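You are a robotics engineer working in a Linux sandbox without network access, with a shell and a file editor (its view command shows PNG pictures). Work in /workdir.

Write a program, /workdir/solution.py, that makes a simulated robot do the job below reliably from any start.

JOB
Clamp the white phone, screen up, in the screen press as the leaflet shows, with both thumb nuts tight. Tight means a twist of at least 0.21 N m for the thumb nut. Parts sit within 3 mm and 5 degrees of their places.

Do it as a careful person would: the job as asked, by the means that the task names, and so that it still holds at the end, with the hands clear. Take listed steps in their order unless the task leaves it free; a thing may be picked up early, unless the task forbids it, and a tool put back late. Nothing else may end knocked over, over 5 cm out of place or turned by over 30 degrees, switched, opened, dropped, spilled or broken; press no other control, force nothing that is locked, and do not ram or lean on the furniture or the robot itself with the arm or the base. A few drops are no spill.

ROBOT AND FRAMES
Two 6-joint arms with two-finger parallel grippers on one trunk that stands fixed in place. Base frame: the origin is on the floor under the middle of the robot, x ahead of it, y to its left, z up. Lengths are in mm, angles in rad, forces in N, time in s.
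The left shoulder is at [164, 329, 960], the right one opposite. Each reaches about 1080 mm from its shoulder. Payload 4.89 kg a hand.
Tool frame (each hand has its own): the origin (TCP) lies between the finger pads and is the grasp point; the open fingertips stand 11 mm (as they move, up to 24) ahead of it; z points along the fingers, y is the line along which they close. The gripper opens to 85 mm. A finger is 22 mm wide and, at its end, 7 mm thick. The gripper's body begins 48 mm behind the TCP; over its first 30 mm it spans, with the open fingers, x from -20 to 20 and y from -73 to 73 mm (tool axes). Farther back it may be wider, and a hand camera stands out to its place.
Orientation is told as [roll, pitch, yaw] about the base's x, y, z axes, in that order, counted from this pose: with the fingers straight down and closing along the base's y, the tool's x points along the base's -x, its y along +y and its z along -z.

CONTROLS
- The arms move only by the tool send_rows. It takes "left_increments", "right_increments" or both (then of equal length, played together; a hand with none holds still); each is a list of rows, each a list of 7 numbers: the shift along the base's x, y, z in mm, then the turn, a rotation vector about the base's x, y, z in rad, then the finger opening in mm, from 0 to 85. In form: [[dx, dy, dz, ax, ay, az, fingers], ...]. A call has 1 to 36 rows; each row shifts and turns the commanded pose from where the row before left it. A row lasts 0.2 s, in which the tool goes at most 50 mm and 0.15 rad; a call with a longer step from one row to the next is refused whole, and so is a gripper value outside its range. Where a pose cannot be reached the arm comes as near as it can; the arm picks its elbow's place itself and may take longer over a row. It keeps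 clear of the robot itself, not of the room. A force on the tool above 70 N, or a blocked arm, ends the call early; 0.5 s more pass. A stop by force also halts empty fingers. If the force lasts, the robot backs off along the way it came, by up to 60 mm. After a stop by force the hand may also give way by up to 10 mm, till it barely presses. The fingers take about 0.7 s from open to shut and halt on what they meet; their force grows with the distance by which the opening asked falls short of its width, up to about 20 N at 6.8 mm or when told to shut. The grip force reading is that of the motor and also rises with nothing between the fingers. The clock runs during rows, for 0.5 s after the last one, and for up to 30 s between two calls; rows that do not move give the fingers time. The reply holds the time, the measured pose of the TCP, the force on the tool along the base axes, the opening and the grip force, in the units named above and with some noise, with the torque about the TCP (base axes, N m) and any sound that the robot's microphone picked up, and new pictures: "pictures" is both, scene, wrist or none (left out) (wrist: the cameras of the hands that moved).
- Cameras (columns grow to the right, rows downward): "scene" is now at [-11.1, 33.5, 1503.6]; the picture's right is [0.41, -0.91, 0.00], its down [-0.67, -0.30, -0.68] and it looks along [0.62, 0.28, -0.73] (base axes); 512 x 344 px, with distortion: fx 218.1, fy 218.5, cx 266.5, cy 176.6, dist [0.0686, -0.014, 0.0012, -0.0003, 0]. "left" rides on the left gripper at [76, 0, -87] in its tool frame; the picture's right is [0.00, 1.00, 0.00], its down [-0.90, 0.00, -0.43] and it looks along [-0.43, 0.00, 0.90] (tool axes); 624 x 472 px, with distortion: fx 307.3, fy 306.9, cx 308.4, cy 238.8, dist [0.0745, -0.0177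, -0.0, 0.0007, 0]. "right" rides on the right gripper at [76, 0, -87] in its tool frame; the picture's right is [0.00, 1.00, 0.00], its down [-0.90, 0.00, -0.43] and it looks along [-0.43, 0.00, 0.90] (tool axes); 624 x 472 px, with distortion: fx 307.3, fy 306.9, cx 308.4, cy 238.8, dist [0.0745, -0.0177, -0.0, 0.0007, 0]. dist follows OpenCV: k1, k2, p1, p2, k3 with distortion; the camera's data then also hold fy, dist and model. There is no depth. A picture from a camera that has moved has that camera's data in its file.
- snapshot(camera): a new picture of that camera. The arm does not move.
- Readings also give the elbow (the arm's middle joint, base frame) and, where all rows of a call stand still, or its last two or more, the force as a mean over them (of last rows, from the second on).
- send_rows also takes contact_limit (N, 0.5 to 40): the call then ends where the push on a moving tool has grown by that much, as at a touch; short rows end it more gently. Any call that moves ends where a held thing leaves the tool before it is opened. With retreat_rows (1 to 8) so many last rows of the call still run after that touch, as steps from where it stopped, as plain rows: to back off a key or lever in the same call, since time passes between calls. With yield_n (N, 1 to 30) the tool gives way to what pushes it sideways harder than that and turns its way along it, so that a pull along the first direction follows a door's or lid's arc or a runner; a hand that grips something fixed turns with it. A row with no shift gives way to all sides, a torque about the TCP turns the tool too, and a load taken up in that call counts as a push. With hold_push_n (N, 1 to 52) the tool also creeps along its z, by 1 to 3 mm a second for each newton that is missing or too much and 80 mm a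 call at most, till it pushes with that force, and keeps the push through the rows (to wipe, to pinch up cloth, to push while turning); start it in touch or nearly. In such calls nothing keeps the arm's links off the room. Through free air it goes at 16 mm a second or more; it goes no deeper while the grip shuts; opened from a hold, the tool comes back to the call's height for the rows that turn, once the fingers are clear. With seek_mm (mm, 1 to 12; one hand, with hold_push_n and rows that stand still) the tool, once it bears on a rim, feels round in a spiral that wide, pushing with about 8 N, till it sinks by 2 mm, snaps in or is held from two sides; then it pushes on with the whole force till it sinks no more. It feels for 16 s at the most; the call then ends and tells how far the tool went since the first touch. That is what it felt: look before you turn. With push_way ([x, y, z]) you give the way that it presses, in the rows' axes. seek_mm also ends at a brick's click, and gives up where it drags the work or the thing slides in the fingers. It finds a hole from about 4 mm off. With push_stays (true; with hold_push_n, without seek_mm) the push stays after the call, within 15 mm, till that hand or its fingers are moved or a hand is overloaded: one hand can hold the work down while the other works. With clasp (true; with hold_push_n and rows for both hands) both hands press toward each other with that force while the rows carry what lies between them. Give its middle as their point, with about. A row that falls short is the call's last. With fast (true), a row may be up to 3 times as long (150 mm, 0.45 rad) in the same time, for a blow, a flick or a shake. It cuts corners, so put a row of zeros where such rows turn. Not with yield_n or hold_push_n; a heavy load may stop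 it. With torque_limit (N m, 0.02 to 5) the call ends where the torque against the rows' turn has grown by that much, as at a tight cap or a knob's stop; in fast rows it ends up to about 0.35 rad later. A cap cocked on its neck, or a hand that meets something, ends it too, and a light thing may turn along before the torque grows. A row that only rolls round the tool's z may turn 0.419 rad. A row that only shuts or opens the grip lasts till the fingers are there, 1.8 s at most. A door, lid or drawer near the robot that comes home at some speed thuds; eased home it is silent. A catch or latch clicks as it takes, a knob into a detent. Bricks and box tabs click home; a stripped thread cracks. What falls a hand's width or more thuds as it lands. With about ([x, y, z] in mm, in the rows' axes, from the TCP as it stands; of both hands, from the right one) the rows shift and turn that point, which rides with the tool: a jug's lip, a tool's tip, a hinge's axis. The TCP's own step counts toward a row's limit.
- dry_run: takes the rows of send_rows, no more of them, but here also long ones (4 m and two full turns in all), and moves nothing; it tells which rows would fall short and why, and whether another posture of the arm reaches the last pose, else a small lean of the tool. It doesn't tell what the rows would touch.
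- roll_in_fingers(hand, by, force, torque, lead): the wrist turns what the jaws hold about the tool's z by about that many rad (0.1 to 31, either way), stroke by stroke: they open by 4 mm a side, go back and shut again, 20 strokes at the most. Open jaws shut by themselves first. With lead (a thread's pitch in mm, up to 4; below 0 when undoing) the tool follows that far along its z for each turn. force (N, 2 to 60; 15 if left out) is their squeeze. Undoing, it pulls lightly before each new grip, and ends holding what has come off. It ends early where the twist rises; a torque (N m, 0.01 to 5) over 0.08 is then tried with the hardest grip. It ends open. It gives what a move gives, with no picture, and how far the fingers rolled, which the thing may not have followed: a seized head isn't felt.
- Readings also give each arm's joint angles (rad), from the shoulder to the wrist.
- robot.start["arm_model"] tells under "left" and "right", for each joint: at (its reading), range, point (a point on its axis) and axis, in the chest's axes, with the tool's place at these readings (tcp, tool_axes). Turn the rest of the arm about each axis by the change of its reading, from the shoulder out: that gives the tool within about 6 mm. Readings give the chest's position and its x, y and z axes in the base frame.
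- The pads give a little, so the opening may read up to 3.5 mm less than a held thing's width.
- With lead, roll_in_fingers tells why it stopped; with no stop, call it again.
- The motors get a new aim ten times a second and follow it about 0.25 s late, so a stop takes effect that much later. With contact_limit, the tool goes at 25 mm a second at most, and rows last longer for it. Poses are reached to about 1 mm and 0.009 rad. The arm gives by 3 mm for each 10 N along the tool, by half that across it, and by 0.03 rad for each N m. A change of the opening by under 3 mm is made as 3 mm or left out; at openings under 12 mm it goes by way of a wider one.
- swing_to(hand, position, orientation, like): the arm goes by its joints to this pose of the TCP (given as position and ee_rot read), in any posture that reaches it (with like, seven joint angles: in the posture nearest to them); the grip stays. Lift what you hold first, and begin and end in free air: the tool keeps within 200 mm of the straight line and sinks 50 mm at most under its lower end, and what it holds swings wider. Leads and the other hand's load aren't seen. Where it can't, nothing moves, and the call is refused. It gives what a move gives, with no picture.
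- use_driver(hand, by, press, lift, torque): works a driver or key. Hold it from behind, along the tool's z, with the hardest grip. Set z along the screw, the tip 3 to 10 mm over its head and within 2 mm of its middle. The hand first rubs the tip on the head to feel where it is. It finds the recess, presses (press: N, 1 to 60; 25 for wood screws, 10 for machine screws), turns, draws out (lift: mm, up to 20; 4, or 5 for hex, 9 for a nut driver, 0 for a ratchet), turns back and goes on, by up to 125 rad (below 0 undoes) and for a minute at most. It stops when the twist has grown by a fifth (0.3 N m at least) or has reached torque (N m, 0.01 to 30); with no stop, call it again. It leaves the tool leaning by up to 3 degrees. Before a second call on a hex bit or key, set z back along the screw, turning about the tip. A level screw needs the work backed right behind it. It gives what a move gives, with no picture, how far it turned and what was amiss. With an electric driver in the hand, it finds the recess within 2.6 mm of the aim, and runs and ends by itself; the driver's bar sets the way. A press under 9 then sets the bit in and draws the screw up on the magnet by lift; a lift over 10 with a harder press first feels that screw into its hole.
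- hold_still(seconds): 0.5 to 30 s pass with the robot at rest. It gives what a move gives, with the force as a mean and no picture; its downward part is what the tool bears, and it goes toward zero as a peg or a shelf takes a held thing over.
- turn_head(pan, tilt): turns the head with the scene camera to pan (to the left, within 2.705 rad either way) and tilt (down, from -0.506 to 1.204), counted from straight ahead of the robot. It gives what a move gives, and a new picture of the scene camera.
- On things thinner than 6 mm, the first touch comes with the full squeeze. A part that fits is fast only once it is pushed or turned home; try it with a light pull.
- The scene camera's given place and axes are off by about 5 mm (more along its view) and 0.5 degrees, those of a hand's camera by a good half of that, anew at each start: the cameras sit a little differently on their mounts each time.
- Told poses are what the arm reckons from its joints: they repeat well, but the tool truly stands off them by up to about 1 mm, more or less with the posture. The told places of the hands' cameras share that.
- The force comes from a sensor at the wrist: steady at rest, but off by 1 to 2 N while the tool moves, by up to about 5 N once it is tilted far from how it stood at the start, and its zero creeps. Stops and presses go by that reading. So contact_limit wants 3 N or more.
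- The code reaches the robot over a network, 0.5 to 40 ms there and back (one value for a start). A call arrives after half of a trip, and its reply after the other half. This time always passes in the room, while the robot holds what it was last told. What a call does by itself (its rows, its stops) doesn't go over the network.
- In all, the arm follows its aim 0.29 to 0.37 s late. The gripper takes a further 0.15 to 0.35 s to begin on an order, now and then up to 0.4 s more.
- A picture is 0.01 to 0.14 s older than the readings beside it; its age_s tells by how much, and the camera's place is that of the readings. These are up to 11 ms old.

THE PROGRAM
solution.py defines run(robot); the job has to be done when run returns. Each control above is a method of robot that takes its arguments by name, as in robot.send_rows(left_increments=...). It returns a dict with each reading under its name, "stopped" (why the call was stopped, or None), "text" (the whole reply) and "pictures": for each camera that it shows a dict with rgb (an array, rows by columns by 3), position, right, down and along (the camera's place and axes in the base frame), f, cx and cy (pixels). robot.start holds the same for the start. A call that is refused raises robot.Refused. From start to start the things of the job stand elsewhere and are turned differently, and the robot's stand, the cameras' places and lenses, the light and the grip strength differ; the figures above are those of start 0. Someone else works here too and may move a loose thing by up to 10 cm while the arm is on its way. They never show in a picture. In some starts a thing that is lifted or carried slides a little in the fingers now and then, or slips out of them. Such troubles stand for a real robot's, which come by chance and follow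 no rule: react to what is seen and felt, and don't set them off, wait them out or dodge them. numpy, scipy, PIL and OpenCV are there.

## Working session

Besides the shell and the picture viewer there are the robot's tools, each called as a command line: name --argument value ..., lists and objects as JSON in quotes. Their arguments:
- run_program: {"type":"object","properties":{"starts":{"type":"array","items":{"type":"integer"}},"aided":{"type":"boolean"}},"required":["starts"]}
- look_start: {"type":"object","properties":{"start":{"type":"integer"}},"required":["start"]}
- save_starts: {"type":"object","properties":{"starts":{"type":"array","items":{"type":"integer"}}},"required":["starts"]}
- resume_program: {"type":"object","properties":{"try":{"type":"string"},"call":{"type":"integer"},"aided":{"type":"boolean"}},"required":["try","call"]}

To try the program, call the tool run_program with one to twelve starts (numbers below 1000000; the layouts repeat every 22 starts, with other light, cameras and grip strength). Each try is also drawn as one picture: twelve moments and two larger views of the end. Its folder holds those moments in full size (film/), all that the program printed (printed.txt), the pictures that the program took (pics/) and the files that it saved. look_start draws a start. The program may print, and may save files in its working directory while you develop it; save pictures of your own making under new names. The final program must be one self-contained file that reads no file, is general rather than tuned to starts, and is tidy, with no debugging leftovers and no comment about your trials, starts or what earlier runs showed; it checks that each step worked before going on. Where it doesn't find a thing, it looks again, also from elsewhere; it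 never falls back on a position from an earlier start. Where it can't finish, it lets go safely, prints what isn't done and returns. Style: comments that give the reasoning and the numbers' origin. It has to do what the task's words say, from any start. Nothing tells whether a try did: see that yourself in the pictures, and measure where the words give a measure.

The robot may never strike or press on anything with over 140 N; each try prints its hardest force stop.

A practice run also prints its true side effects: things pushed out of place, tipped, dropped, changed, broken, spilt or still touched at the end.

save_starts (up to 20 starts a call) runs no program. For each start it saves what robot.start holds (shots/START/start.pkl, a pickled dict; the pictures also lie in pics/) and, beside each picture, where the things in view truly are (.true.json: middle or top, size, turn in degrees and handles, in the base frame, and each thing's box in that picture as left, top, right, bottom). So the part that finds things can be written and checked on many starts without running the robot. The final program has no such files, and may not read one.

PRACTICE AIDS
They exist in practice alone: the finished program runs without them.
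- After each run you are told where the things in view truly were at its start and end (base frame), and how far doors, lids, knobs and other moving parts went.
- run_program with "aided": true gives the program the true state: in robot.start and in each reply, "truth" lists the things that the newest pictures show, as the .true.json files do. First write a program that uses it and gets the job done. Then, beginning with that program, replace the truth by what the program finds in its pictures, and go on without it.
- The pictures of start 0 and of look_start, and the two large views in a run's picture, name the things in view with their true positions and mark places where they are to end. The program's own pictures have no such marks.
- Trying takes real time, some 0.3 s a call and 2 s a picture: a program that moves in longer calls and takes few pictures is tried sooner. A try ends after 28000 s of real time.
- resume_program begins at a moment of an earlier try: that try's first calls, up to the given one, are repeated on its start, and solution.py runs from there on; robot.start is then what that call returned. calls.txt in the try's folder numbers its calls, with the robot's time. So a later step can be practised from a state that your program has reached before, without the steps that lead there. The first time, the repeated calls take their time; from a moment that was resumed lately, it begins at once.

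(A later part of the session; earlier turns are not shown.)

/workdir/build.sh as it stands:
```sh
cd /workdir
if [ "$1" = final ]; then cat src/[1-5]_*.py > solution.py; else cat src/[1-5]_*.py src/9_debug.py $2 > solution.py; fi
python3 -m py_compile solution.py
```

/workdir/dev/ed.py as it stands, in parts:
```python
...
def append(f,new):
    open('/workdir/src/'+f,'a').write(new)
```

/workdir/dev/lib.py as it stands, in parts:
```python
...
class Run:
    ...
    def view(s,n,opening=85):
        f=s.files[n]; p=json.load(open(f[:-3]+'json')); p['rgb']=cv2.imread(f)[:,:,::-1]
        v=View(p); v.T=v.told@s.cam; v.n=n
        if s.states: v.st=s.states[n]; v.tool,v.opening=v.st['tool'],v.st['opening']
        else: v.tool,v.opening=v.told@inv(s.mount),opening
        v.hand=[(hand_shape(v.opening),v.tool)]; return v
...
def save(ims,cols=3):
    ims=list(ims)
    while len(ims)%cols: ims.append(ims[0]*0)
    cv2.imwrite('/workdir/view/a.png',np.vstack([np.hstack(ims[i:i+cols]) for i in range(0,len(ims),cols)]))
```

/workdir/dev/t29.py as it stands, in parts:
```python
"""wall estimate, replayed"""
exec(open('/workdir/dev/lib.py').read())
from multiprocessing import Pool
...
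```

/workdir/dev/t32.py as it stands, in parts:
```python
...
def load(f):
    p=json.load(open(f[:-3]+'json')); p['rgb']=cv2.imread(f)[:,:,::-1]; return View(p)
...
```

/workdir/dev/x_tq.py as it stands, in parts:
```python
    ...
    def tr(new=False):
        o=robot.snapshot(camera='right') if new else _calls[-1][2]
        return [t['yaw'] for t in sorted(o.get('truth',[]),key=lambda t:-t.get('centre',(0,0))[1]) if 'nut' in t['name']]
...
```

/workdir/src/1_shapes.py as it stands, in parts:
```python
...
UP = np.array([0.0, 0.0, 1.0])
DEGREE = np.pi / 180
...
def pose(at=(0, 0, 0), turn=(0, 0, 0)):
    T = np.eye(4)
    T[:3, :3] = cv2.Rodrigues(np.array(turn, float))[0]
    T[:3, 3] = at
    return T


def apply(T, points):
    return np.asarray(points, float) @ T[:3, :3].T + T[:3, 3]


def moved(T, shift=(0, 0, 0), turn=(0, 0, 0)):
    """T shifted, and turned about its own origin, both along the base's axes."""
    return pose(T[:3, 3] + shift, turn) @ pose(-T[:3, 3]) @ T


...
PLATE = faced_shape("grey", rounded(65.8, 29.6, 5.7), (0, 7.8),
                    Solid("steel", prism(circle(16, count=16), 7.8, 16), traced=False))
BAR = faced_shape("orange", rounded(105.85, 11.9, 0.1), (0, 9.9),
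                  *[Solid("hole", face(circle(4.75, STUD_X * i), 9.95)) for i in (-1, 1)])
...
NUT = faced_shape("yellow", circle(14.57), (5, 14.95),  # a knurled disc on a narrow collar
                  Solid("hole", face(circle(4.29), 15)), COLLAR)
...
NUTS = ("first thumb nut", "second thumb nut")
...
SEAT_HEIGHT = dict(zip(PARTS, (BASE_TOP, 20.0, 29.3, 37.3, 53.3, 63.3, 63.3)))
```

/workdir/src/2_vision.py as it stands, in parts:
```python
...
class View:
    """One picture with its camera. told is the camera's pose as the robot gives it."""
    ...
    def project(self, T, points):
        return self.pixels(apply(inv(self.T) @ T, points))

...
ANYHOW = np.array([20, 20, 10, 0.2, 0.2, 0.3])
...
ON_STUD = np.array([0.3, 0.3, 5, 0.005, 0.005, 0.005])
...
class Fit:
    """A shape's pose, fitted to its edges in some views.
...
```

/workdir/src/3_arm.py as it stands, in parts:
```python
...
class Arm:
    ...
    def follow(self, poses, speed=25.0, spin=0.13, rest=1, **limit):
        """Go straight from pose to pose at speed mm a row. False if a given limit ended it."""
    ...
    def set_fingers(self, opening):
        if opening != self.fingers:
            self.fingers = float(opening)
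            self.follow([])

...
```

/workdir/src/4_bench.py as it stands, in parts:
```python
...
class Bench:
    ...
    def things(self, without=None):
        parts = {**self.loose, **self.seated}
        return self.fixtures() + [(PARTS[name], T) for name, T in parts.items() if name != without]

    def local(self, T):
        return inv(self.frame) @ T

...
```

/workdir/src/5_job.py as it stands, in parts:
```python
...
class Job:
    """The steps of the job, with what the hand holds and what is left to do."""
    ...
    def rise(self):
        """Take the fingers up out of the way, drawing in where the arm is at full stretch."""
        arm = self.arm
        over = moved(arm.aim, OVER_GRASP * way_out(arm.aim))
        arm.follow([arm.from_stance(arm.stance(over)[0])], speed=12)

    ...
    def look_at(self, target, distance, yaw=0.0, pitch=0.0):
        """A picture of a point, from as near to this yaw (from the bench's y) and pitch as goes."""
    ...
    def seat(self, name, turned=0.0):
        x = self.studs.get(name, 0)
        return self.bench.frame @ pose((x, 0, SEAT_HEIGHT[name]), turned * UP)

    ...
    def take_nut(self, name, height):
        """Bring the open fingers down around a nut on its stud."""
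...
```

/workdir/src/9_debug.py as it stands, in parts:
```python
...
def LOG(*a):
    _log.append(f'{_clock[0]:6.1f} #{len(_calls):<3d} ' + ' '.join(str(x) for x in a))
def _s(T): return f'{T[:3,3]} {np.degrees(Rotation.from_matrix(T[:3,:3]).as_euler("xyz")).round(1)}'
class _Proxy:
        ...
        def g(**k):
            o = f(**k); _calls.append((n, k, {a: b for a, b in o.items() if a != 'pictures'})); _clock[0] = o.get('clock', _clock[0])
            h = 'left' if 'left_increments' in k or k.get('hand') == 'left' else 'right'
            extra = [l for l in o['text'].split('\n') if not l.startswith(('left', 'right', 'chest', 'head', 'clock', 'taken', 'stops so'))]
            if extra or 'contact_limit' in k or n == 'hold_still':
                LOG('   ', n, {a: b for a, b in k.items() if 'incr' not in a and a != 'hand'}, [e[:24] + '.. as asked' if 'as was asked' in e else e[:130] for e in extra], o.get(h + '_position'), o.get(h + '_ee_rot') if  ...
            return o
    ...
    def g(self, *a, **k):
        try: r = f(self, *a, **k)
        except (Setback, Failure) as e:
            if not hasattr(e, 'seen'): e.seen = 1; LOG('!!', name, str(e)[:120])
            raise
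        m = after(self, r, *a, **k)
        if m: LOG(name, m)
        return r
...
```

```bash
cd /workdir; cat dev/x_tq.py; cat dev/mk_tq.py; grep -n "measure_press\|survey" runs/036_start78/log.txt | cut -c1-300; grep -n "roll_in_fingers\|draw_up\|locate .*nut" runs/031_start106/log.txt | cut -c1-400 | tail -14; python3 - <<'EOF'
import pickle
c,_=pickle.load(open('/workdir/runs/036_start78/calls.pkl','rb'))
print(c[172][2]['text'])
for i in range(325,345): print(i+1,c[i][0],c[i][2]['right_position'],c[i][2]['right_ee_rot'],c[i][2]['right_force'],c[i][2]['right_ft_torque'],c[i][2]['right_opening'])
EOF
```

```text
def _run(robot):
    j=Job(robot); b=j.bench=Bench(np.array([[-0.005591213796298099, 0.9999843636947837, 0.00010341287488435977, 868.0974780162672], [-0.9999843688931481, -0.005591215549777156, 1.6674775494349445e-05, -215.322345853894], [1.725271843657262e-05, -0.00010331802619186813, 0.9999999945138645, 740.3098754411119], [0.0, 0.0, 0.0, 1.0]])); b.leaflet=np.array([[0.12498077469954388, 0.9921591582308149, 0.00010341287488435977, 1047.5914542396615], [-0.9921591636135816, 0.12498077363958882, 1.6674775494349445e-05, -306.32735785323723], [3.6194101108219257e-06, -0.00010468605781136704, 0.9999999945138645, 740.2928309410566], [0.0, 0.0, 0.0, 1.0]]); b.left,b.right,b.front=(-2000.0, 370.0, -270.0)
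    j.camera_error=np.array([[0.9999978769461093, -0.0009075648662949625, -0.0018499808884156895, 2.364864599516356], [0.000908220433780048, 0.9999995250670782, 0.00035355517491117417, 1.061012150968051], [0.0018496591355438112, -0.0003552346147394651, 0.9999982262831524, 6.504428015466229], [0.0, 0.0, 0.0, 1.0]])
    if 'arm_model' not in robot.start: robot.start['arm_model']={'left': {'at': [0.44017, 0.30735, 0.0, 1.42611, 1.73346, 1.57062, 0.44087], 'range': [[-2.96706, 2.96706], [-1.65806, 1.95477], [0.0, 0.0], [0.03491, 2.86234], [-1.15192, 4.76475], [-2.96706, 2.96706], [-3.05433, 3.05433]], 'point': [[60.0, 420.0, 0.0], [1.2, 295.2, 0.0], [1.2, 295.2, 0.0], [173.4, 358.9, 405.1], [523.3, 194.0, 341.5], [469.2, 79.1, 341.5], [559.6, 36.5, 241.5]], 'axis': [[0.0, 0.0, -1.0], [0.4262, 0.9046, 0.0], [0.0, 0.0, 0.0], [0.4262, 0.9046, 0.0], [-0.4262, -0.9046, 0.0], [0.9046, -0.4262, -0.0002], [0.0003, 0.0001, 1.0]], 'slides': [False, False, False, False, False, False, False], 'tcp': [559.6, 36.5, 99.5], 'tool_axes': [[-1.0, -0.0006, 0.0003], [-0.0006, 1.0, -0.0001], [-0.0003, -0.0001, -1.0]]}, 'right': {'at': [-0.1686, -0.29897, 0.0, 2.0368, 1.73765, 1.5701, -0.17453], 'range': [[-2.96706, 2.96706], [-1.65806, 1.95477], [0.0, 0.0], [0.03491, 2.86234], [-1.15192, 4.76475], [-2.96706, 2.96706], [-3.05433, 3.05433]], 'point': [[60.0, -420.0, 0.0], [83.2, -284.0, 0.0], [83.2, -284.0, 0.0], [-62.2, -392.1, 406.2], [318.9, -457.0, 341.0], [340.2, -331.8, 341.0], [438.8, -348.5, 241.0]], 'axis': [[0.0, 0.0, 1.0], [0.1679, 0.9858, 0.0], [0.0, 0.0, 0.0], [0.1679, 0.9858, 0.0], [-0.1679, -0.9858, 0.0], [-0.9858, 0.1679, 0.0002], [0.0, 0.0008, -1.0]], 'slides': [False, False, False, False, False, False, False], 'tcp': [438.8, -348.4, 98.9], 'tool_axes': [[-1.0, -0.0058, 0.0], [-0.0058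, 1.0, 0.0008], [0.0, 0.0008, -1.0]]}}
    a=j.arm=Arm(robot,'right'); b.seated={n:j.seat(n) for n in PARTS}
    def tr(new=False):
        o=robot.snapshot(camera='right') if new else _calls[-1][2]
        return [t['yaw'] for t in sorted(o.get('truth',[]),key=lambda t:-t.get('centre',(0,0))[1]) if 'nut' in t['name']]
    j.look_at(j.seat("bridge bar")[:3, 3], 240); LOG('Q',tr(1))
    _wrap(Arm,'roll',lambda a,r,**k: f'Q {k} {r} {tr()} {np.degrees(heading(a.T@FINGERS_DOWN)):.0f} {a.T[1,3]:.0f}')
    LOG('Q',j.tighten()); robot.hold_still(seconds=30); robot.hold_still(seconds=30)
    global FIRM
    for n in NUTS: j.draw_up(n)
    FIRM=9
    for n in NUTS: j.draw_up(n)
import pickle,numpy as np,sys
s=pickle.load(open(f'/workdir/runs/{sys.argv[1]}/states.pkl','rb')); st=s[max(s)]
code=f'''

def _run(robot):
    j=Job(robot); b=j.bench=Bench(np.array({st['frame'].tolist()})); b.leaflet=np.array({st['leaflet'].tolist()}); b.left,b.right,b.front={tuple(float(x) for x in st['edges'])}
    j.camera_error=np.array({st['cam'].tolist()})
    if 'arm_model' not in robot.start: robot.start['arm_model']={pickle.load(open('/workdir/shots/6/start.pkl','rb'))['arm_model']!r}
    a=j.arm=Arm(robot,'right'); b.seated={{n:j.seat(n) for n in PARTS}}
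    def tr(new=False):
        o=robot.snapshot(camera='right') if new else _calls[-1][2]
        return [t['yaw'] for t in sorted(o.get('truth',[]),key=lambda t:-t.get('centre',(0,0))[1]) if 'nut' in t['name']]
'''+open(sys.argv[2]).read()
open('/workdir/dev/x_tq.py','w').write(code.replace('array(','np.array(').replace('np.np.','np.'))
2:  37.1 #13  measure_press press [ 867.17 -215.01  740.51] [ -0.   -0.  -90.1] leaflet [ 62. 170.   0.] [ 0.   0.  10.5] edges -2000 360.0 -266.0 cam [-2.18 -0.2   3.72] [-0.2  0.1  0.4]
3:  52.3 #17  survey () edges -2000 368.0 -270.0 green pad [873.  -2. 740.]; phone [744. -91. 741.]; red pad [ 888. -399.  740.]; first thu [ 931. -127.  741.]; second th [ 749. -199.  741.]; bridge ba [661. -66. 741.]; pressure  [ 676. -399.  740.]
106: 528.2 #207 locate second thumb nut [ 733.34 -395.69  740.94] [ -0.5   0.2 105.1] local [ 180.89 -134.22    0.72] [  -0.5    0.2 -165. ]
125: 582.0 #248 locate second thumb nut [ 867.44 -304.44  810.24] [  0.   -0.  -89.9] local [89.85  0.   70.05] [ 0. -0. -0.]
127: 663.9 #255     roll_in_fingers {'lead': 1.25, 'by': 31.0} ['fingers rolled: 19.722', 'strokes: 7'] [867.8, -304.2, 835.1] [-0.004, -0.003, -2.695] F [-0.2, -0.2, -0.3] T [0.05, -0.02, 0.0] 41.3
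130: 676.2 #260 locate second thumb nut [ 867.39 -304.6   806.61] [  0.   -0.  -89.9] local [90.   -0.04 66.42] [0. 0. 0.]
132: 745.1 #269     roll_in_fingers {'lead': 1.25, 'by': 15.67670135579034} ['fingers rolled: 15.673', 'strokes: 6'] [868.3, -303.9, 831.0] [-0.012, 0.001, -1.808] F [-0.2, 0.3, -0.7] T [-0.04, -0.04, 0.01] 41.3
135: 755.0 #273 locate second thumb nut [ 867.4  -304.63  803.72] [  0.   -0.  -89.9] local [90.03 -0.04 63.53] [0. 0. 0.]
138: 783.6 #279     roll_in_fingers {'lead': 1.25, 'by': 2.6, 'torque': 0.26} ['fingers rolled: 1.815', 'strokes: 3', 'stopped: the twist at the wrist rose to the torque asked for'] [868.4, -304.0, 830.1] [0.002, 0.005, 0.428] F [-0.6, 0.1, -0.4] T [-0.01, -0.1, 0.0] 40.8
140: 806.2 #285     roll_in_fingers {'lead': 1.25, 'by': 2.6, 'torque': 0.26} ['fingers rolled: 0.14', 'strokes: 2', 'stopped: the twist at the wrist rose to the torque asked for'] [867.8, -124.3, 831.2] [0.002, 0.002, 1.023] F [-0.2, -0.5, 0.0] T [0.07, -0.05, 0.02] 43.2
142: 900.7 #369 draw_up Q second 0.00 steps 76 [] -> [] grip 33.0: 3 14 15 10 2 3 1 -5 -2 24 35 35 39 24 42 16 44 40 42 34 26 38 28 19 37 2 20 15 26 -9 0 5 0 4 -6 -10 -8 -1 -8 -10 1 -9 -12 -12 13 -1 23 -6 -3 17 4 7 -6 -7 4 9 -10 -21 -9 24 -6 1 0 13 7 6 6 -3 -3 -16 -4 -1 -15 -11 10 -11
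144: 996.3 #451 draw_up Q first  0.00 steps 76 [] -> [] grip 32.6: 4 -3 -1 0 1 1 -2 10 6 4 7 8 5 4 3 7 4 6 6 6 6 7 5 4 5 2 7 8 7 6 4 2 8 7 7 8 3 2 10 6 7 2 4 6 3 7 6 5 3 8 5 6 3 9 5 7 7 3 6 2 6 4 9 8 5 9 9 7 4 3 3 5 4 4 5 5
146:1092.1 #532 draw_up Q second 0.00 steps 76 [] -> [] grip 33.0: 5 3 4 0 0 1 0 2 8 11 12 8 8 -5 9 3 7 5 11 7 -5 7 10 4 13 12 15 23 13 5 26 13 28 0 3 25 16 12 11 15 24 10 27 19 12 -3 4 11 19 27 14 11 5 -5 28 3 17 -4 10 30 -8 22 7 -6 1 3 5 -6 -9 8 -5 6 3 2 7 16
148:1187.2 #615 draw_up Q first  0.00 steps 76 [] -> [] grip 32.7: 13 5 6 6 4 9 10 4 -4 3 9 3 2 12 10 1 -2 2 10 3 13 10 2 -3 6 5 5 5 10 8 4 4 9 11 6 2 13 4 15 12 12 16 15 16 21 17 19 24 16 16 10 22 19 19 21 22 20 24 21 25 27 26 24 27 26 36 35 33 30 28 28 35 32 32 30 16
150:1216.9 #635 draw_up Q second 1.00 steps 14 [] -> [] grip 32.8: 4 15 9 9 3 -4 0 -4 -8 7 24 36 35 40
152:1243.0 #655 draw_up Q first  1.00 steps 14 [] -> [] grip 32.9: -2 -3 4 -5 8 16 35 34 24 18 33 26 30 32
clock: 463.8
left_position: [571.6, 493.6, 1039.5]
left_ee_rot: [-0.002, -0.004, 0.75]
left_force: [0.1, -0.1, -0.3]
left_mean force: [0.13, 0.02, -0.35]
left_ft_torque: [0.04, 0.02, 0.0]
left_opening: 85.1
left_finger_force: 0.0
left_joint angles: [-0.405, 0.047, 0.0, 1.791, 1.841, 1.571, 0.344]
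left_elbow: [80.9, 421.9, 1385.1]
right_position: [867.2, -123.8, 832.0]
right_ee_rot: [-0.004, -0.005, -1.365]
right_force: [-0.5, -0.3, 0.0]
right_mean force: [-0.49, -0.1, -0.15]
right_ft_torque: [0.04, -0.06, 0.0]
right_opening: 43.7
right_finger_force: 0.0
right_joint angles: [0.197, 1.056, 0.0, 0.759, 1.813, 1.576, 1.562]
right_elbow: [421.1, -340.9, 1169.1]
chest position: [-0.1, -0.1, 960.0]
chest axes: [[1.0, 0.0, 0.0], [0.0, 1.0, 0.0], [0.0, 0.0, 1.0]]
head pan, tilt: [-0.042, 0.661]
fingers rolled: 12.287
strokes: 8
stopped: it turns too hard, or the strokes slip, at about 0.85 N m
326 send_rows [867.5, -304.0, 844.7] [0.0, -0.009, 1.299] [-1.1, 0.1, 0.2] [-0.03, -0.13, 0.04] 42.3
327 send_rows [867.4, -305.0, 844.9] [-0.002, 0.0, 1.298] [-1.1, 0.3, -0.4] [-0.05, -0.12, 0.03] 42.3
328 send_rows [867.6, -305.6, 830.7] [-0.002, 0.0, 1.298] [-0.9, -0.4, -0.9] [0.06, -0.09, 0.02] 42.3
329 send_rows [867.6, -304.7, 830.6] [-0.002, 0.0, 1.298] [-0.9, -0.2, -0.3] [0.03, -0.1, 0.01] 42.3
330 send_rows [867.3, -304.6, 830.6] [-0.002, 0.0, 1.298] [-2.3, 0.6, -0.4] [-0.03, -0.02, 0.04] 28.0
331 send_rows [867.3, -304.5, 830.6] [-0.002, 0.0, 1.283] [-0.9, -0.1, -0.2] [0.0, -0.1, 0.64] 28.0
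332 send_rows [867.1, -305.0, 830.6] [0.0, 0.0, 1.248] [-1.0, 0.6, 0.0] [-0.04, -0.09, 0.58] 28.3
333 send_rows [867.1, -304.9, 830.6] [-0.003, 0.009, 1.231] [-1.2, 0.0, -0.6] [-0.01, -0.14, 0.03] 42.3
334 send_rows [866.9, -304.7, 862.8] [-0.003, 0.009, 1.231] [-1.6, -0.4, -1.2] [0.07, -0.19, -0.01] 42.3
335 send_rows [867.9, -125.2, 855.3] [0.003, -0.003, 1.293] [-0.8, -0.1, -0.5] [0.0, -0.1, 0.01] 42.3
336 send_rows [867.9, -125.2, 845.0] [0.003, -0.003, 1.293] [-1.1, 0.0, -0.2] [0.0, -0.13, 0.04] 42.3
337 send_rows [866.7, -125.0, 845.1] [0.003, -0.003, 1.302] [-0.8, 0.2, -0.8] [-0.02, -0.08, 0.02] 42.3
338 send_rows [867.9, -125.3, 845.0] [0.003, -0.003, 1.302] [-1.2, 0.2, -0.5] [-0.02, -0.12, 0.05] 42.3
339 send_rows [866.7, -125.0, 845.1] [0.003, -0.003, 1.302] [-1.1, 0.1, -0.6] [0.0, -0.13, 0.03] 42.3
340 send_rows [867.0, -124.9, 830.5] [0.003, -0.003, 1.302] [-1.2, -0.2, 0.1] [0.02, -0.15, 0.02] 42.3
341 send_rows [867.1, -124.9, 830.6] [0.003, -0.003, 1.302] [-0.7, -0.4, -0.2] [0.07, -0.12, 0.04] 28.3
342 send_rows [867.1, -124.9, 830.5] [0.003, -0.004, 1.267] [-1.3, 0.5, -0.4] [-0.09, -0.2, 0.07] 28.3
343 send_rows [867.1, -124.8, 830.5] [0.003, -0.004, 1.234] [-0.9, 0.2, 0.1] [-0.05, -0.08, 0.08] 28.3
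344 send_rows [867.0, -124.8, 830.5] [0.004, -0.004, 1.197] [-1.2, 0.2, 0.2] [-0.02, -0.13, 0.07] 28.3
345 send_rows [867.0, -124.8, 830.5] [0.004, -0.002, 1.162] [-1.4, 0.1, -0.3] [-0.04, -0.15, 0.07] 28.3
```

```bash
cd /workdir; cat > dev/e1.py <<'EOF'
    del b.seated[NUTS[1]]; b.loose[NUTS[1]]=b.frame@pose((-15.6,-118.7,0))
    def side(tag):
        vs=[j.look_at(apply(b.frame,(x,0,60)),d,0,p) for x,d,p in ((-90,170,1.0),(0,240,0.8))]
        f=Fit(vs,BAR,j.seat('bridge bar'),b.things('bridge bar'),ANYHOW/5); g=Fit(vs,NUT,j.seat(NUTS[0]),b.things(NUTS[0]),ON_STUD)
        p=Fit(vs,PLATE,j.seat('pressure plate'),b.things('pressure plate'),ANYHOW/5)
        LOG('Q',tag,'bar',_s(b.local(f.T)),'nut',_s(b.local(g.T)),'plate',_s(b.local(p.T)))
        LOG('Q',[(t['name'],t['centre'],t['yaw'],t['tilt'],t['foot_top_z']) for t in _calls[-1][2]['truth'] if t['name'][:5] in ('thumb','bridg','press')])
    def turn(n,steps):
        j.take_nut(n,SEAT_HEIGHT[n]); tr(1); a.set_fingers(0); out=[]
        for s in steps:
            a.follow([moved(a.aim,turn=-s*DEGREE*UP)]); out.append(f'{round(100*a.torque[2])}@{tr()[0]:.0f}')
        a.set_fingers(42); j.rise(); LOG('Q',steps[0],' '.join(out))
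    side('before')
    turn(NUTS[0],[3]*16)
    turn(NUTS[0],[-3]*24)
    turn(NUTS[0],[3]*45)
    side('after')
EOF
python3 dev/mk_tq.py 036_start78 dev/e1.py; sh build.sh dev dev/x_tq.py
```

```text
(no output)
```

resume_program --try "036_start78" --call 177 --aided true

```text
start 78: the program ran to its end; ended at 627 s after 122 calls; force stops 0; side effects: none; picture: runs/037_start78/film.png
truly, at the start (base frame, mm): green pad middle [873.0, -2.0, 744.0], turned -151.0 degrees; white phone middle [745.0, -91.0, 745.0], turned -93.0 degrees; red pad middle [888.0, -399.0, 744.0], turned 131.0 degrees; pressure plate middle [677.0, -400.0, 748.0], turned -17.0 degrees; bridge bar middle [662.0, -66.0, 745.0], turned 97.0 degrees; thumb nut middle [932.0, -127.0, 747.0], turned -16.0 degrees; thumb nut middle [750.0, -199.0, 747.0], turned -97.0 degrees; cleaning tray middle [800.0, 185.0, 754.0], turned -90.0 degrees
truly, at the end (base frame, mm): green pad middle [867.0, -215.0, 756.0], turned -90.0 degrees; white phone middle [868.0, -215.0, 765.0], turned -90.0 degrees; red pad middle [869.0, -216.0, 773.0], turned 90.0 degrees; pressure plate middle [869.0, -216.0, 785.0], turned -90.0 degrees; bridge bar middle [867.0, -215.0, 799.0], turned 90.0 degrees; thumb nut middle [868.0, -125.0, 811.0], turned -145.0 degrees; thumb nut middle [750.0, -199.0, 747.0], turned -97.0 degrees; leaflet middle [1130.0, -257.0, 873.0], turned -79.0 degrees; swab tube middle [718.0, 730.0, 779.0], turned -90.0 degrees; microfibre cloth middle [823.0, 495.0, 742.0], its own corners [[644.0, 627.0, 741.0], [687.0, 318.0, 741.0], [1002.0, 366.0, 741.0], [957.0, 667.0, 741.0]], 99% lying open; dust brush middle [708.0, 815.0, 781.0], turned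 -90.0 degrees; cleaning tray middle [800.0, 185.0, 754.0], turned -90.0 degrees; air blower middle [838.0, 735.0, 792.0], turned -90.0 degrees
```

```bash
cd /workdir; sh build.sh final; d=runs/$(ls runs | tail -1); echo $d; grep -v "contact_limit" $d/log.txt | cut -c1-700; ls $d/pics | tail -20 | tr '\n' ' '
```

```text
runs/037_start78
 480.0 #4   Q before bar [ 0.08 -1.2  53.9 ] [0.3 0.1 0.2] nut [-90.04  -0.08  63.86] [ 0. -0. -0.] plate [ 0.35 -0.58 37.57] [ 0.1 -0.1 -0.5]
 480.0 #4   Q [('pressure plate', [869.0, -216.0, 785.0], -90.0, 0, [777.0, 793.0]), ('bridge bar', [867.0, -215.0, 799.0], 90.0, 0, [794.0, 804.0]), ('thumb nut', [868.0, -125.0, 811.0], -142.0, 0, [804.0, 819.0]), ('thumb nut', [750.0, -199.0, 747.0], -97.0, 0, [740.0, 755.0])]
 512.4 #28  Q 3 12@-142 5@-142 -8@-141 14@-141 46@-142 72@-142 62@-142 61@-143 55@-143 42@-143 47@-144 40@-144 32@-144 30@-144 21@-144 19@-144
 554.3 #63  Q -3 -37@-144 -35@-143 -28@-143 -22@-143 -18@-143 -10@-143 -5@-143 -3@-143 9@-143 -20@-142 -47@-142 -51@-139 -41@-136 -38@-133 -29@-130 -24@-127 -20@-124 -12@-121 -10@-118 -4@-115 -2@-112 -4@-109 -2@-106 -3@-103
 615.6 #117 Q 3 6@-105 6@-108 2@-111 9@-114 11@-117 18@-120 20@-123 16@-123 14@-123 9@-123 1@-123 -8@-123 13@-123 31@-125 34@-128 42@-130 48@-132 59@-135 60@-137 67@-140 70@-141 64@-142 60@-142 57@-142 50@-143 43@-143 41@-143 32@-143 23@-143 23@-143 15@-143 11@-143 -9@-143 -9@-143 28@-143 63@-143 67@-144 62@-144 57@-144 56@-145 48@-145 39@-145 33@-145 30@-145 25@-145
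 627.0 #122 Q after bar [ 0.15 -0.88 53.5 ] [0.4 0.1 0.1] nut [-90.07  -0.02  63.6 ] [0. 0. 0.] plate [ 0.18 -0.14 37.51] [ 0.9  0.1 -0. ]
 627.0 #122 Q [('pressure plate', [869.0, -216.0, 785.0], -90.0, 0, [777.0, 793.0]), ('bridge bar', [867.0, -215.0, 799.0], 90.0, 0, [794.0, 804.0]), ('thumb nut', [868.0, -125.0, 811.0], -145.0, 0, [804.0, 819.0]), ('thumb nut', [750.0, -199.0, 747.0], -97.0, 0, [740.0, 755.0])]
 627.0 #122 real 662 cpu 2
212_right.json 212_right.png 214_right.json 214_right.png 216_right.json 216_right.png 222_right.json 222_right.png 250_right.json 250_right.png 284_right.json 284_right.png 337_right.json 337_right.png 339_right.json 339_right.png 
```

```bash
cd /workdir; python3 - <<'EOF'
exec(open('/workdir/dev/lib.py').read())
r=Run('036_start78'); ims=[]
def crop(v,p,half=45,z=5):
    u=v.project(r.frame,[p])[0]; 
    im=cv2.getRectSubPix(v.rgb[:,:,::-1].astype(np.uint8),(2*half,2*half),tuple(map(float,u))); im=cv2.resize(im,None,fx=z,fy=z,interpolation=cv2.INTER_CUBIC); cv2.putText(im,str(v.n),(5,20),0,.6,(0,255,255),2); return im
for n in r.snaps[1:6]:
    v=r.view(n)
    x=min((-90,90),key=lambda x:norm(apply(r.frame,(x,0,50))-v.T[:3,3])); ims.append(crop(v,(x,0,50)))
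for f,p in (('212',(-90,0,58)),('214',(-90,0,58)),('214',(90,0,58))):
    f=f'/workdir/runs/037_start78/pics/{f}_right.png'; q=json.load(open(f[:-3]+'json')); q['rgb']=cv2.imread(f)[:,:,::-1]; v=View(q); v.T=v.told@r.cam; v.n=f[-13:-10]; ims.append(crop(v,p))
save(ims,4)
EOF
grep -n "bridge bar" -A22 runs/036_start78/log.txt | sed -n '/locate bridge/,/mount (.bridge bar.,) done True/p' | cut -c1-200
```

```text
55: 218.6 #114 locate bridge bar [661.12 -66.35 740.57] [  0.6   0.  -83.1] local [-148.47 -206.19    0.08] [0.7 0.1 7. ]
56- 230.3 #120     send_rows {'contact_limit': 8} [] [660.9, -66.4, 766.3]  F [-0.7, 0.2, 0.0] T [-0.03, -0.1, 0.02] 35.6
57- 233.5 #123 measure_held slid [-0.08  0.28  0.24] [-0.1 -0.1  0. ] at [-148.35 -206.52   31.49] [ 0.  -0.1  7. ] m 0.98
58: 233.5 #123 pick bridge bar exact=True askew=False cost 0.0 w 23.8 stance [-0. -0. 78.] grasp [ 0.04  0.13 25.77] [   0.3    0.3 -179.9] open 24.1 slack 226 side 307
59- 239.0 #125 measure_held slid [0.01 0.25 0.36] [ 0. -0.  0.] at [-0.09 -0.11 85.48] [-0.1  0.2  0.2] m 0.96
60- 240.5 #126     send_rows {'contact_limit': 7} [] [868.1, -215.0, 842.3]  F [-0.3, 0.5, -1.5] T [-0.07, -0.04, 0.02] 24.1
61- 240.5 #127 measure_held slid [0.21 0.36 0.45] [ 0.   0.  -0.1] at [ 0.11  1.11 76.47] [-0.1  0.2  0.3] m 0.95
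62- 243.1 #129     send_rows {'contact_limit': 7} [] [867.0, -214.9, 833.7]  F [-0.9, -0.5, -1.3] T [0.06, -0.13, 0.02] 24.1
63- 245.1 #130     send_rows {'contact_limit': 12} [] [867.0, -215.1, 819.5]  F [-0.8, -0.5, 2.7] T [0.11, -0.02, 0.01] 24.1
64: 248.2 #132 set_in ('bridge bar',) done 
65: 248.2 #132 mount ('bridge bar',) done False
66: 255.0 #135 locate bridge bar [ 866.51 -214.34  794.23] [  1.3  -0.1 -90. ] local [-0.65 -0.66 53.72] [ 1.3 -0.1  0. ]
67: 255.0 #135 mount ('bridge bar',) done True
```

View /workdir/view/a.png

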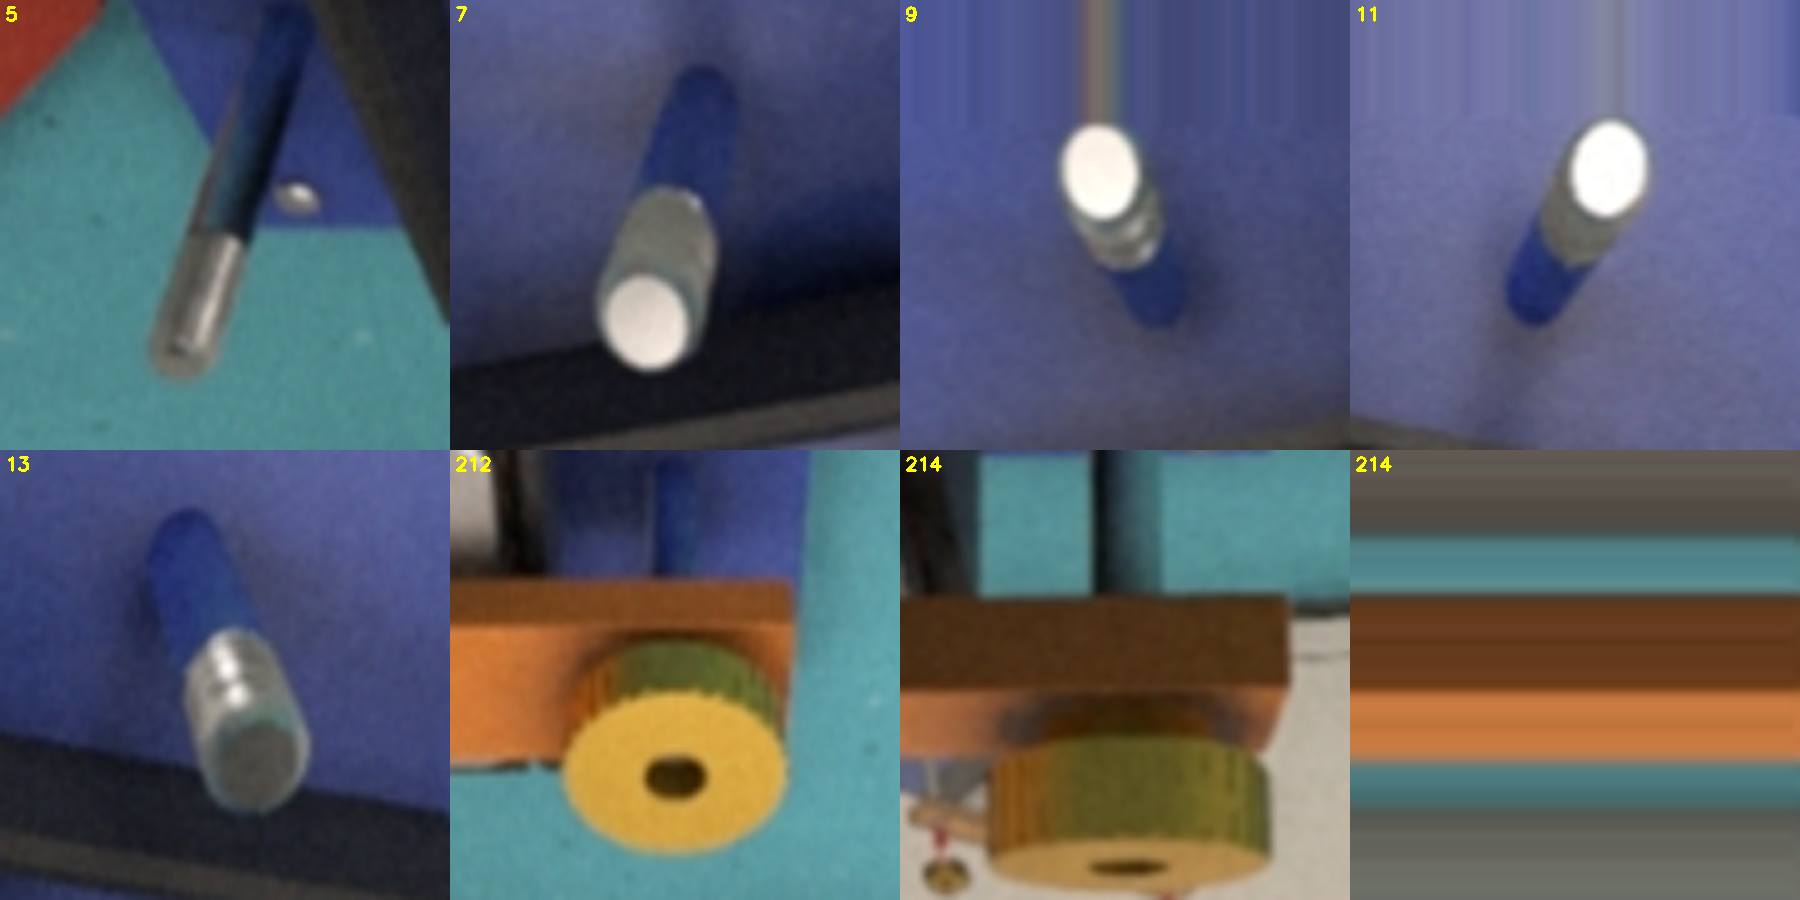

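```bash
cd /workdir; grep -H "locate bridge bar" runs/0[23]*/log.txt | awk -F'local' '{split($1,a,"/"); print a[2], $2}' | grep -E " 5[2-5]\.[0-9]* *\]" ; cat > dev/x_lever.py <<'EOF'


def _side(j, tag):
    b = j.bench
    vs = [j.look_at(apply(b.frame, (0, 0, 55)), 215, 0, p) for p in (1.0, 0.0)]
    f = Fit(vs, BAR, j.seat('bridge bar'), b.things('bridge bar'), ANYHOW / 5)
    p = Fit(vs, PLATE, j.seat('pressure plate'), b.things('pressure plate'), ANYHOW / 5)
    z = [round(b.local(Fit(vs, NUT, j.seat(n), b.things(n), ON_STUD).T)[2, 3], 2) for n in NUTS if n in b.seated]
    LOG('Z', tag, 'bar', _s(b.local(f.T)), 'ends', apply(b.local(f.T), [(-90, 0, 0), (90, 0, 0)])[:, 1:].ravel(), 'plate', _s(b.local(p.T)), 'nuts', np.array(z))
    LOG('Z', [(t['name'][:5], t['centre'][2], t['yaw'], t['foot_top_z']) for t in _calls[-1][2].get('truth', []) if t['name'][:5] in ('thumb', 'bridg', 'press', 'white')])
def _turn(j, n, steps):
    a = j.arm; j.take_nut(n, SEAT_HEIGHT[n]); a.set_fingers(0); out = []; y0 = None
    def yaws():
        ts = [t for t in _calls[-1][2].get('truth', []) if 'nut' in t['name']]
        return np.array([min(ts, key=lambda t: norm(t['centre'] - j.seat(k)[:3, 3]))['yaw'] for k in NUTS]) if ts else np.zeros(2)
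    y0 = yaws()
    for s in steps:
        a.follow([moved(a.aim, turn=-s * DEGREE * UP)]); d = (y0 - yaws() + 180) % 360 - 180
        out.append(f'{round(100 * a.torque[2])}@{d[NUTS.index(n)]:.0f}')
    a.set_fingers(42); j.rise(); LOG('Z', n[:6], steps[0], ' '.join(out), d)
_mount = Job.mount
def _m(j, n):
    r = _mount(j, n)
    if r and n == 'bridge bar': _side(j, 'bare')
    return r
Job.mount = _m
_work = Job.work
def _w(j):
    _work(j); _side(j, 'tight')
    _turn(j, NUTS[1], [-4] * 36); _turn(j, NUTS[0], [4] * 37); _turn(j, NUTS[0], [4] * 20); _side(j, 'end')
Job.work = _w
EOF
sh build.sh dev dev/x_lever.py
```

```text
020_start22  [-0.88 -0.05 53.66] [ 1.8 -0.8 -0.3]
020_start23  [-0.71 -0.28 53.45] [ -0.8   0.5 179.6]
020_start24  [-0.42 -0.16 53.7 ] [ 1.8 -0.4  0.1]
020_start25  [-0.37  0.25 53.39] [ 1.3 -0.2 -0.1]
020_start27  [-0.36  0.72 53.41] [ 0.9  0.1 -0.3]
020_start28  [-0.64  0.5  53.4 ] [ 0.5 -0.3 -0.2]
020_start29  [ 0.01 -0.05 53.08] [ 0.2 -0.   0.2]
020_start39  [-0.31  0.47 53.53] [ 1.  -0.5 -0.2]
020_start41  [-0.35  0.02 53.61] [ 1.6 -0.6 -0.1]
020_start42  [-0.73 -0.01 53.39] [ -0.8   0.9 179.7]
020_start43  [-0.96 -0.74 53.63] [ -1.5   0.9 179.7]
029_start147  [-0.27 -0.27 53.47] [ -1.3   0.7 179.5]
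029_start176  [-0.64  0.57 53.56] [ 1.2 -0.6 -0.4]
029_start26  [-1.03  0.53 53.07] [ -0.1   0.3 179.9]
029_start30  [-0.25  0.29 53.53] [-0.2  0.1  0. ]
029_start31  [-0.2   0.59 53.64] [0.7 0.  0.1]
029_start32  [-0.33  0.08 53.39] [-0.2 -0.2 -0.1]
029_start33  [-0.49 -0.38 53.5 ] [  -0.9   -0.1 -179.8]
029_start34  [ 0.06  0.04 53.34] [ 1.3 -0.3 -0.3]
029_start35  [ 0.15  0.27 53.44] [ -0.9   0.4 180. ]
029_start36  [ 0.1   0.33 53.59] [ 0.5 -0.1 -0.2]
029_start38  [ 0.48  0.28 53.31] [ 0.6  0.  -0. ]
029_start40  [-0.95  1.05 53.25] [ -1.3   0.7 179.9]
030_start100  [-0.09  0.24 53.25] [ 0.7  0.1 -0. ]
030_start101  [-0.53 -0.62 53.37] [-0.1 -0.5  0.1]
030_start103  [-0.36  0.96 53.44] [ -0.6   0.2 179.8]
030_start104  [ 0.29 -0.03 53.51] [ 0.1 -0.2  0. ]
030_start105  [-0.64  0.61 54.02] [ 6.5  0.1 -0.2]
030_start105  [-1.02  0.78 54.15] [ 5.6 -0.1 -0.2]
030_start105  [-0.08  0.17 54.82] [ 7.2  0.2 -0.1]
030_start105  [-0.85 -0.32 54.03] [1.1 0.5 0.3]
030_start106  [-1.16 -0.32 53.44] [ 0.6 -0.5 -0.3]
030_start107  [-0.22  0.73 53.43] [ -1.5   0.4 179.9]
030_start108  [-0.2   0.41 53.27] [ 0.2  0.3 -0. ]
030_start109  [ 0.3   0.14 53.54] [ -1.    0.3 179.7]
030_start110  [-0.12 -0.44 53.61] [ -0.7   0.6 179.6]
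031_start101  [-0.   -0.17 53.39] [ -0.7   0.7 179.4]
031_start102  [-0.27  0.25 53.7 ] [ 1.9 -0.3 -0. ]
031_start103  [ 0.33 -0.43 53.62] [ 0.8 -0.6 -0.2]
031_start105  [-0.81  0.19 54.8 ] [ 9.2 -0.3  0.1]
031_start105  [-0.42  0.6  53.91] [ 2.2 -0.   0.1]
031_start106  [-0.82 -0.04 53.31] [  -0.6    0.5 -180. ]
031_start108  [-0.87  0.66 53.31] [   0.2    0.  -180. ]
031_start109  [-0.5   0.03 53.62] [ -1.8   0.1 179.7]
031_start111  [ 0.16 -0.39 53.48] [ 1.1 -0.2  0.1]
031_start23  [-0.38 -0.04 53.34] [ 0.3 -0.6 -0.2]
031_start24  [-0.49  0.04 53.65] [ 2.2 -0.5 -0.5]
031_start29  [ 0.25  0.7  53.26] [ 0.3 -0.4 -0.4]
031_start43  [ 0.12 -0.23 53.73] [ -1.9   0.1 180. ]
036_start47  [-0.38  0.5  53.19] [ 0.7 -0.2 -0.1]
036_start53  [-0.31  0.44 53.27] [ -0.7   0.5 179.8]
036_start54  [-0.5   0.27 53.43] [ 0.5 -0.3 -0. ]
036_start56  [-0.77  1.45 53.99] [10.5 -1.  -0.2]
036_start56  [-0.25  0.44 53.75] [ 1.6 -0.4 -0.2]
036_start57  [-0.35  0.17 53.45] [ -1.2   0.8 179.7]
036_start60  [-0.61  0.59 53.41] [ 0.9 -0.9  0.1]
036_start62  [ 0.03 -0.12 53.4 ] [ -0.4   0.4 179.6]
036_start70  [ 0.06  0.41 53.54] [  -1.2    0.3 -179.9]
036_start73  [-0.09  0.86 53.46] [ 1.2 -0.5 -0.2]
036_start75  [-0.71  0.38 53.3 ] [ -1.    0.2 179.7]
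036_start78  [-0.65 -0.66 53.72] [ 1.3 -0.1  0. ]
036_start79  [-0.26  0.53 53.12] [ -0.4   0.5 179.8]
```

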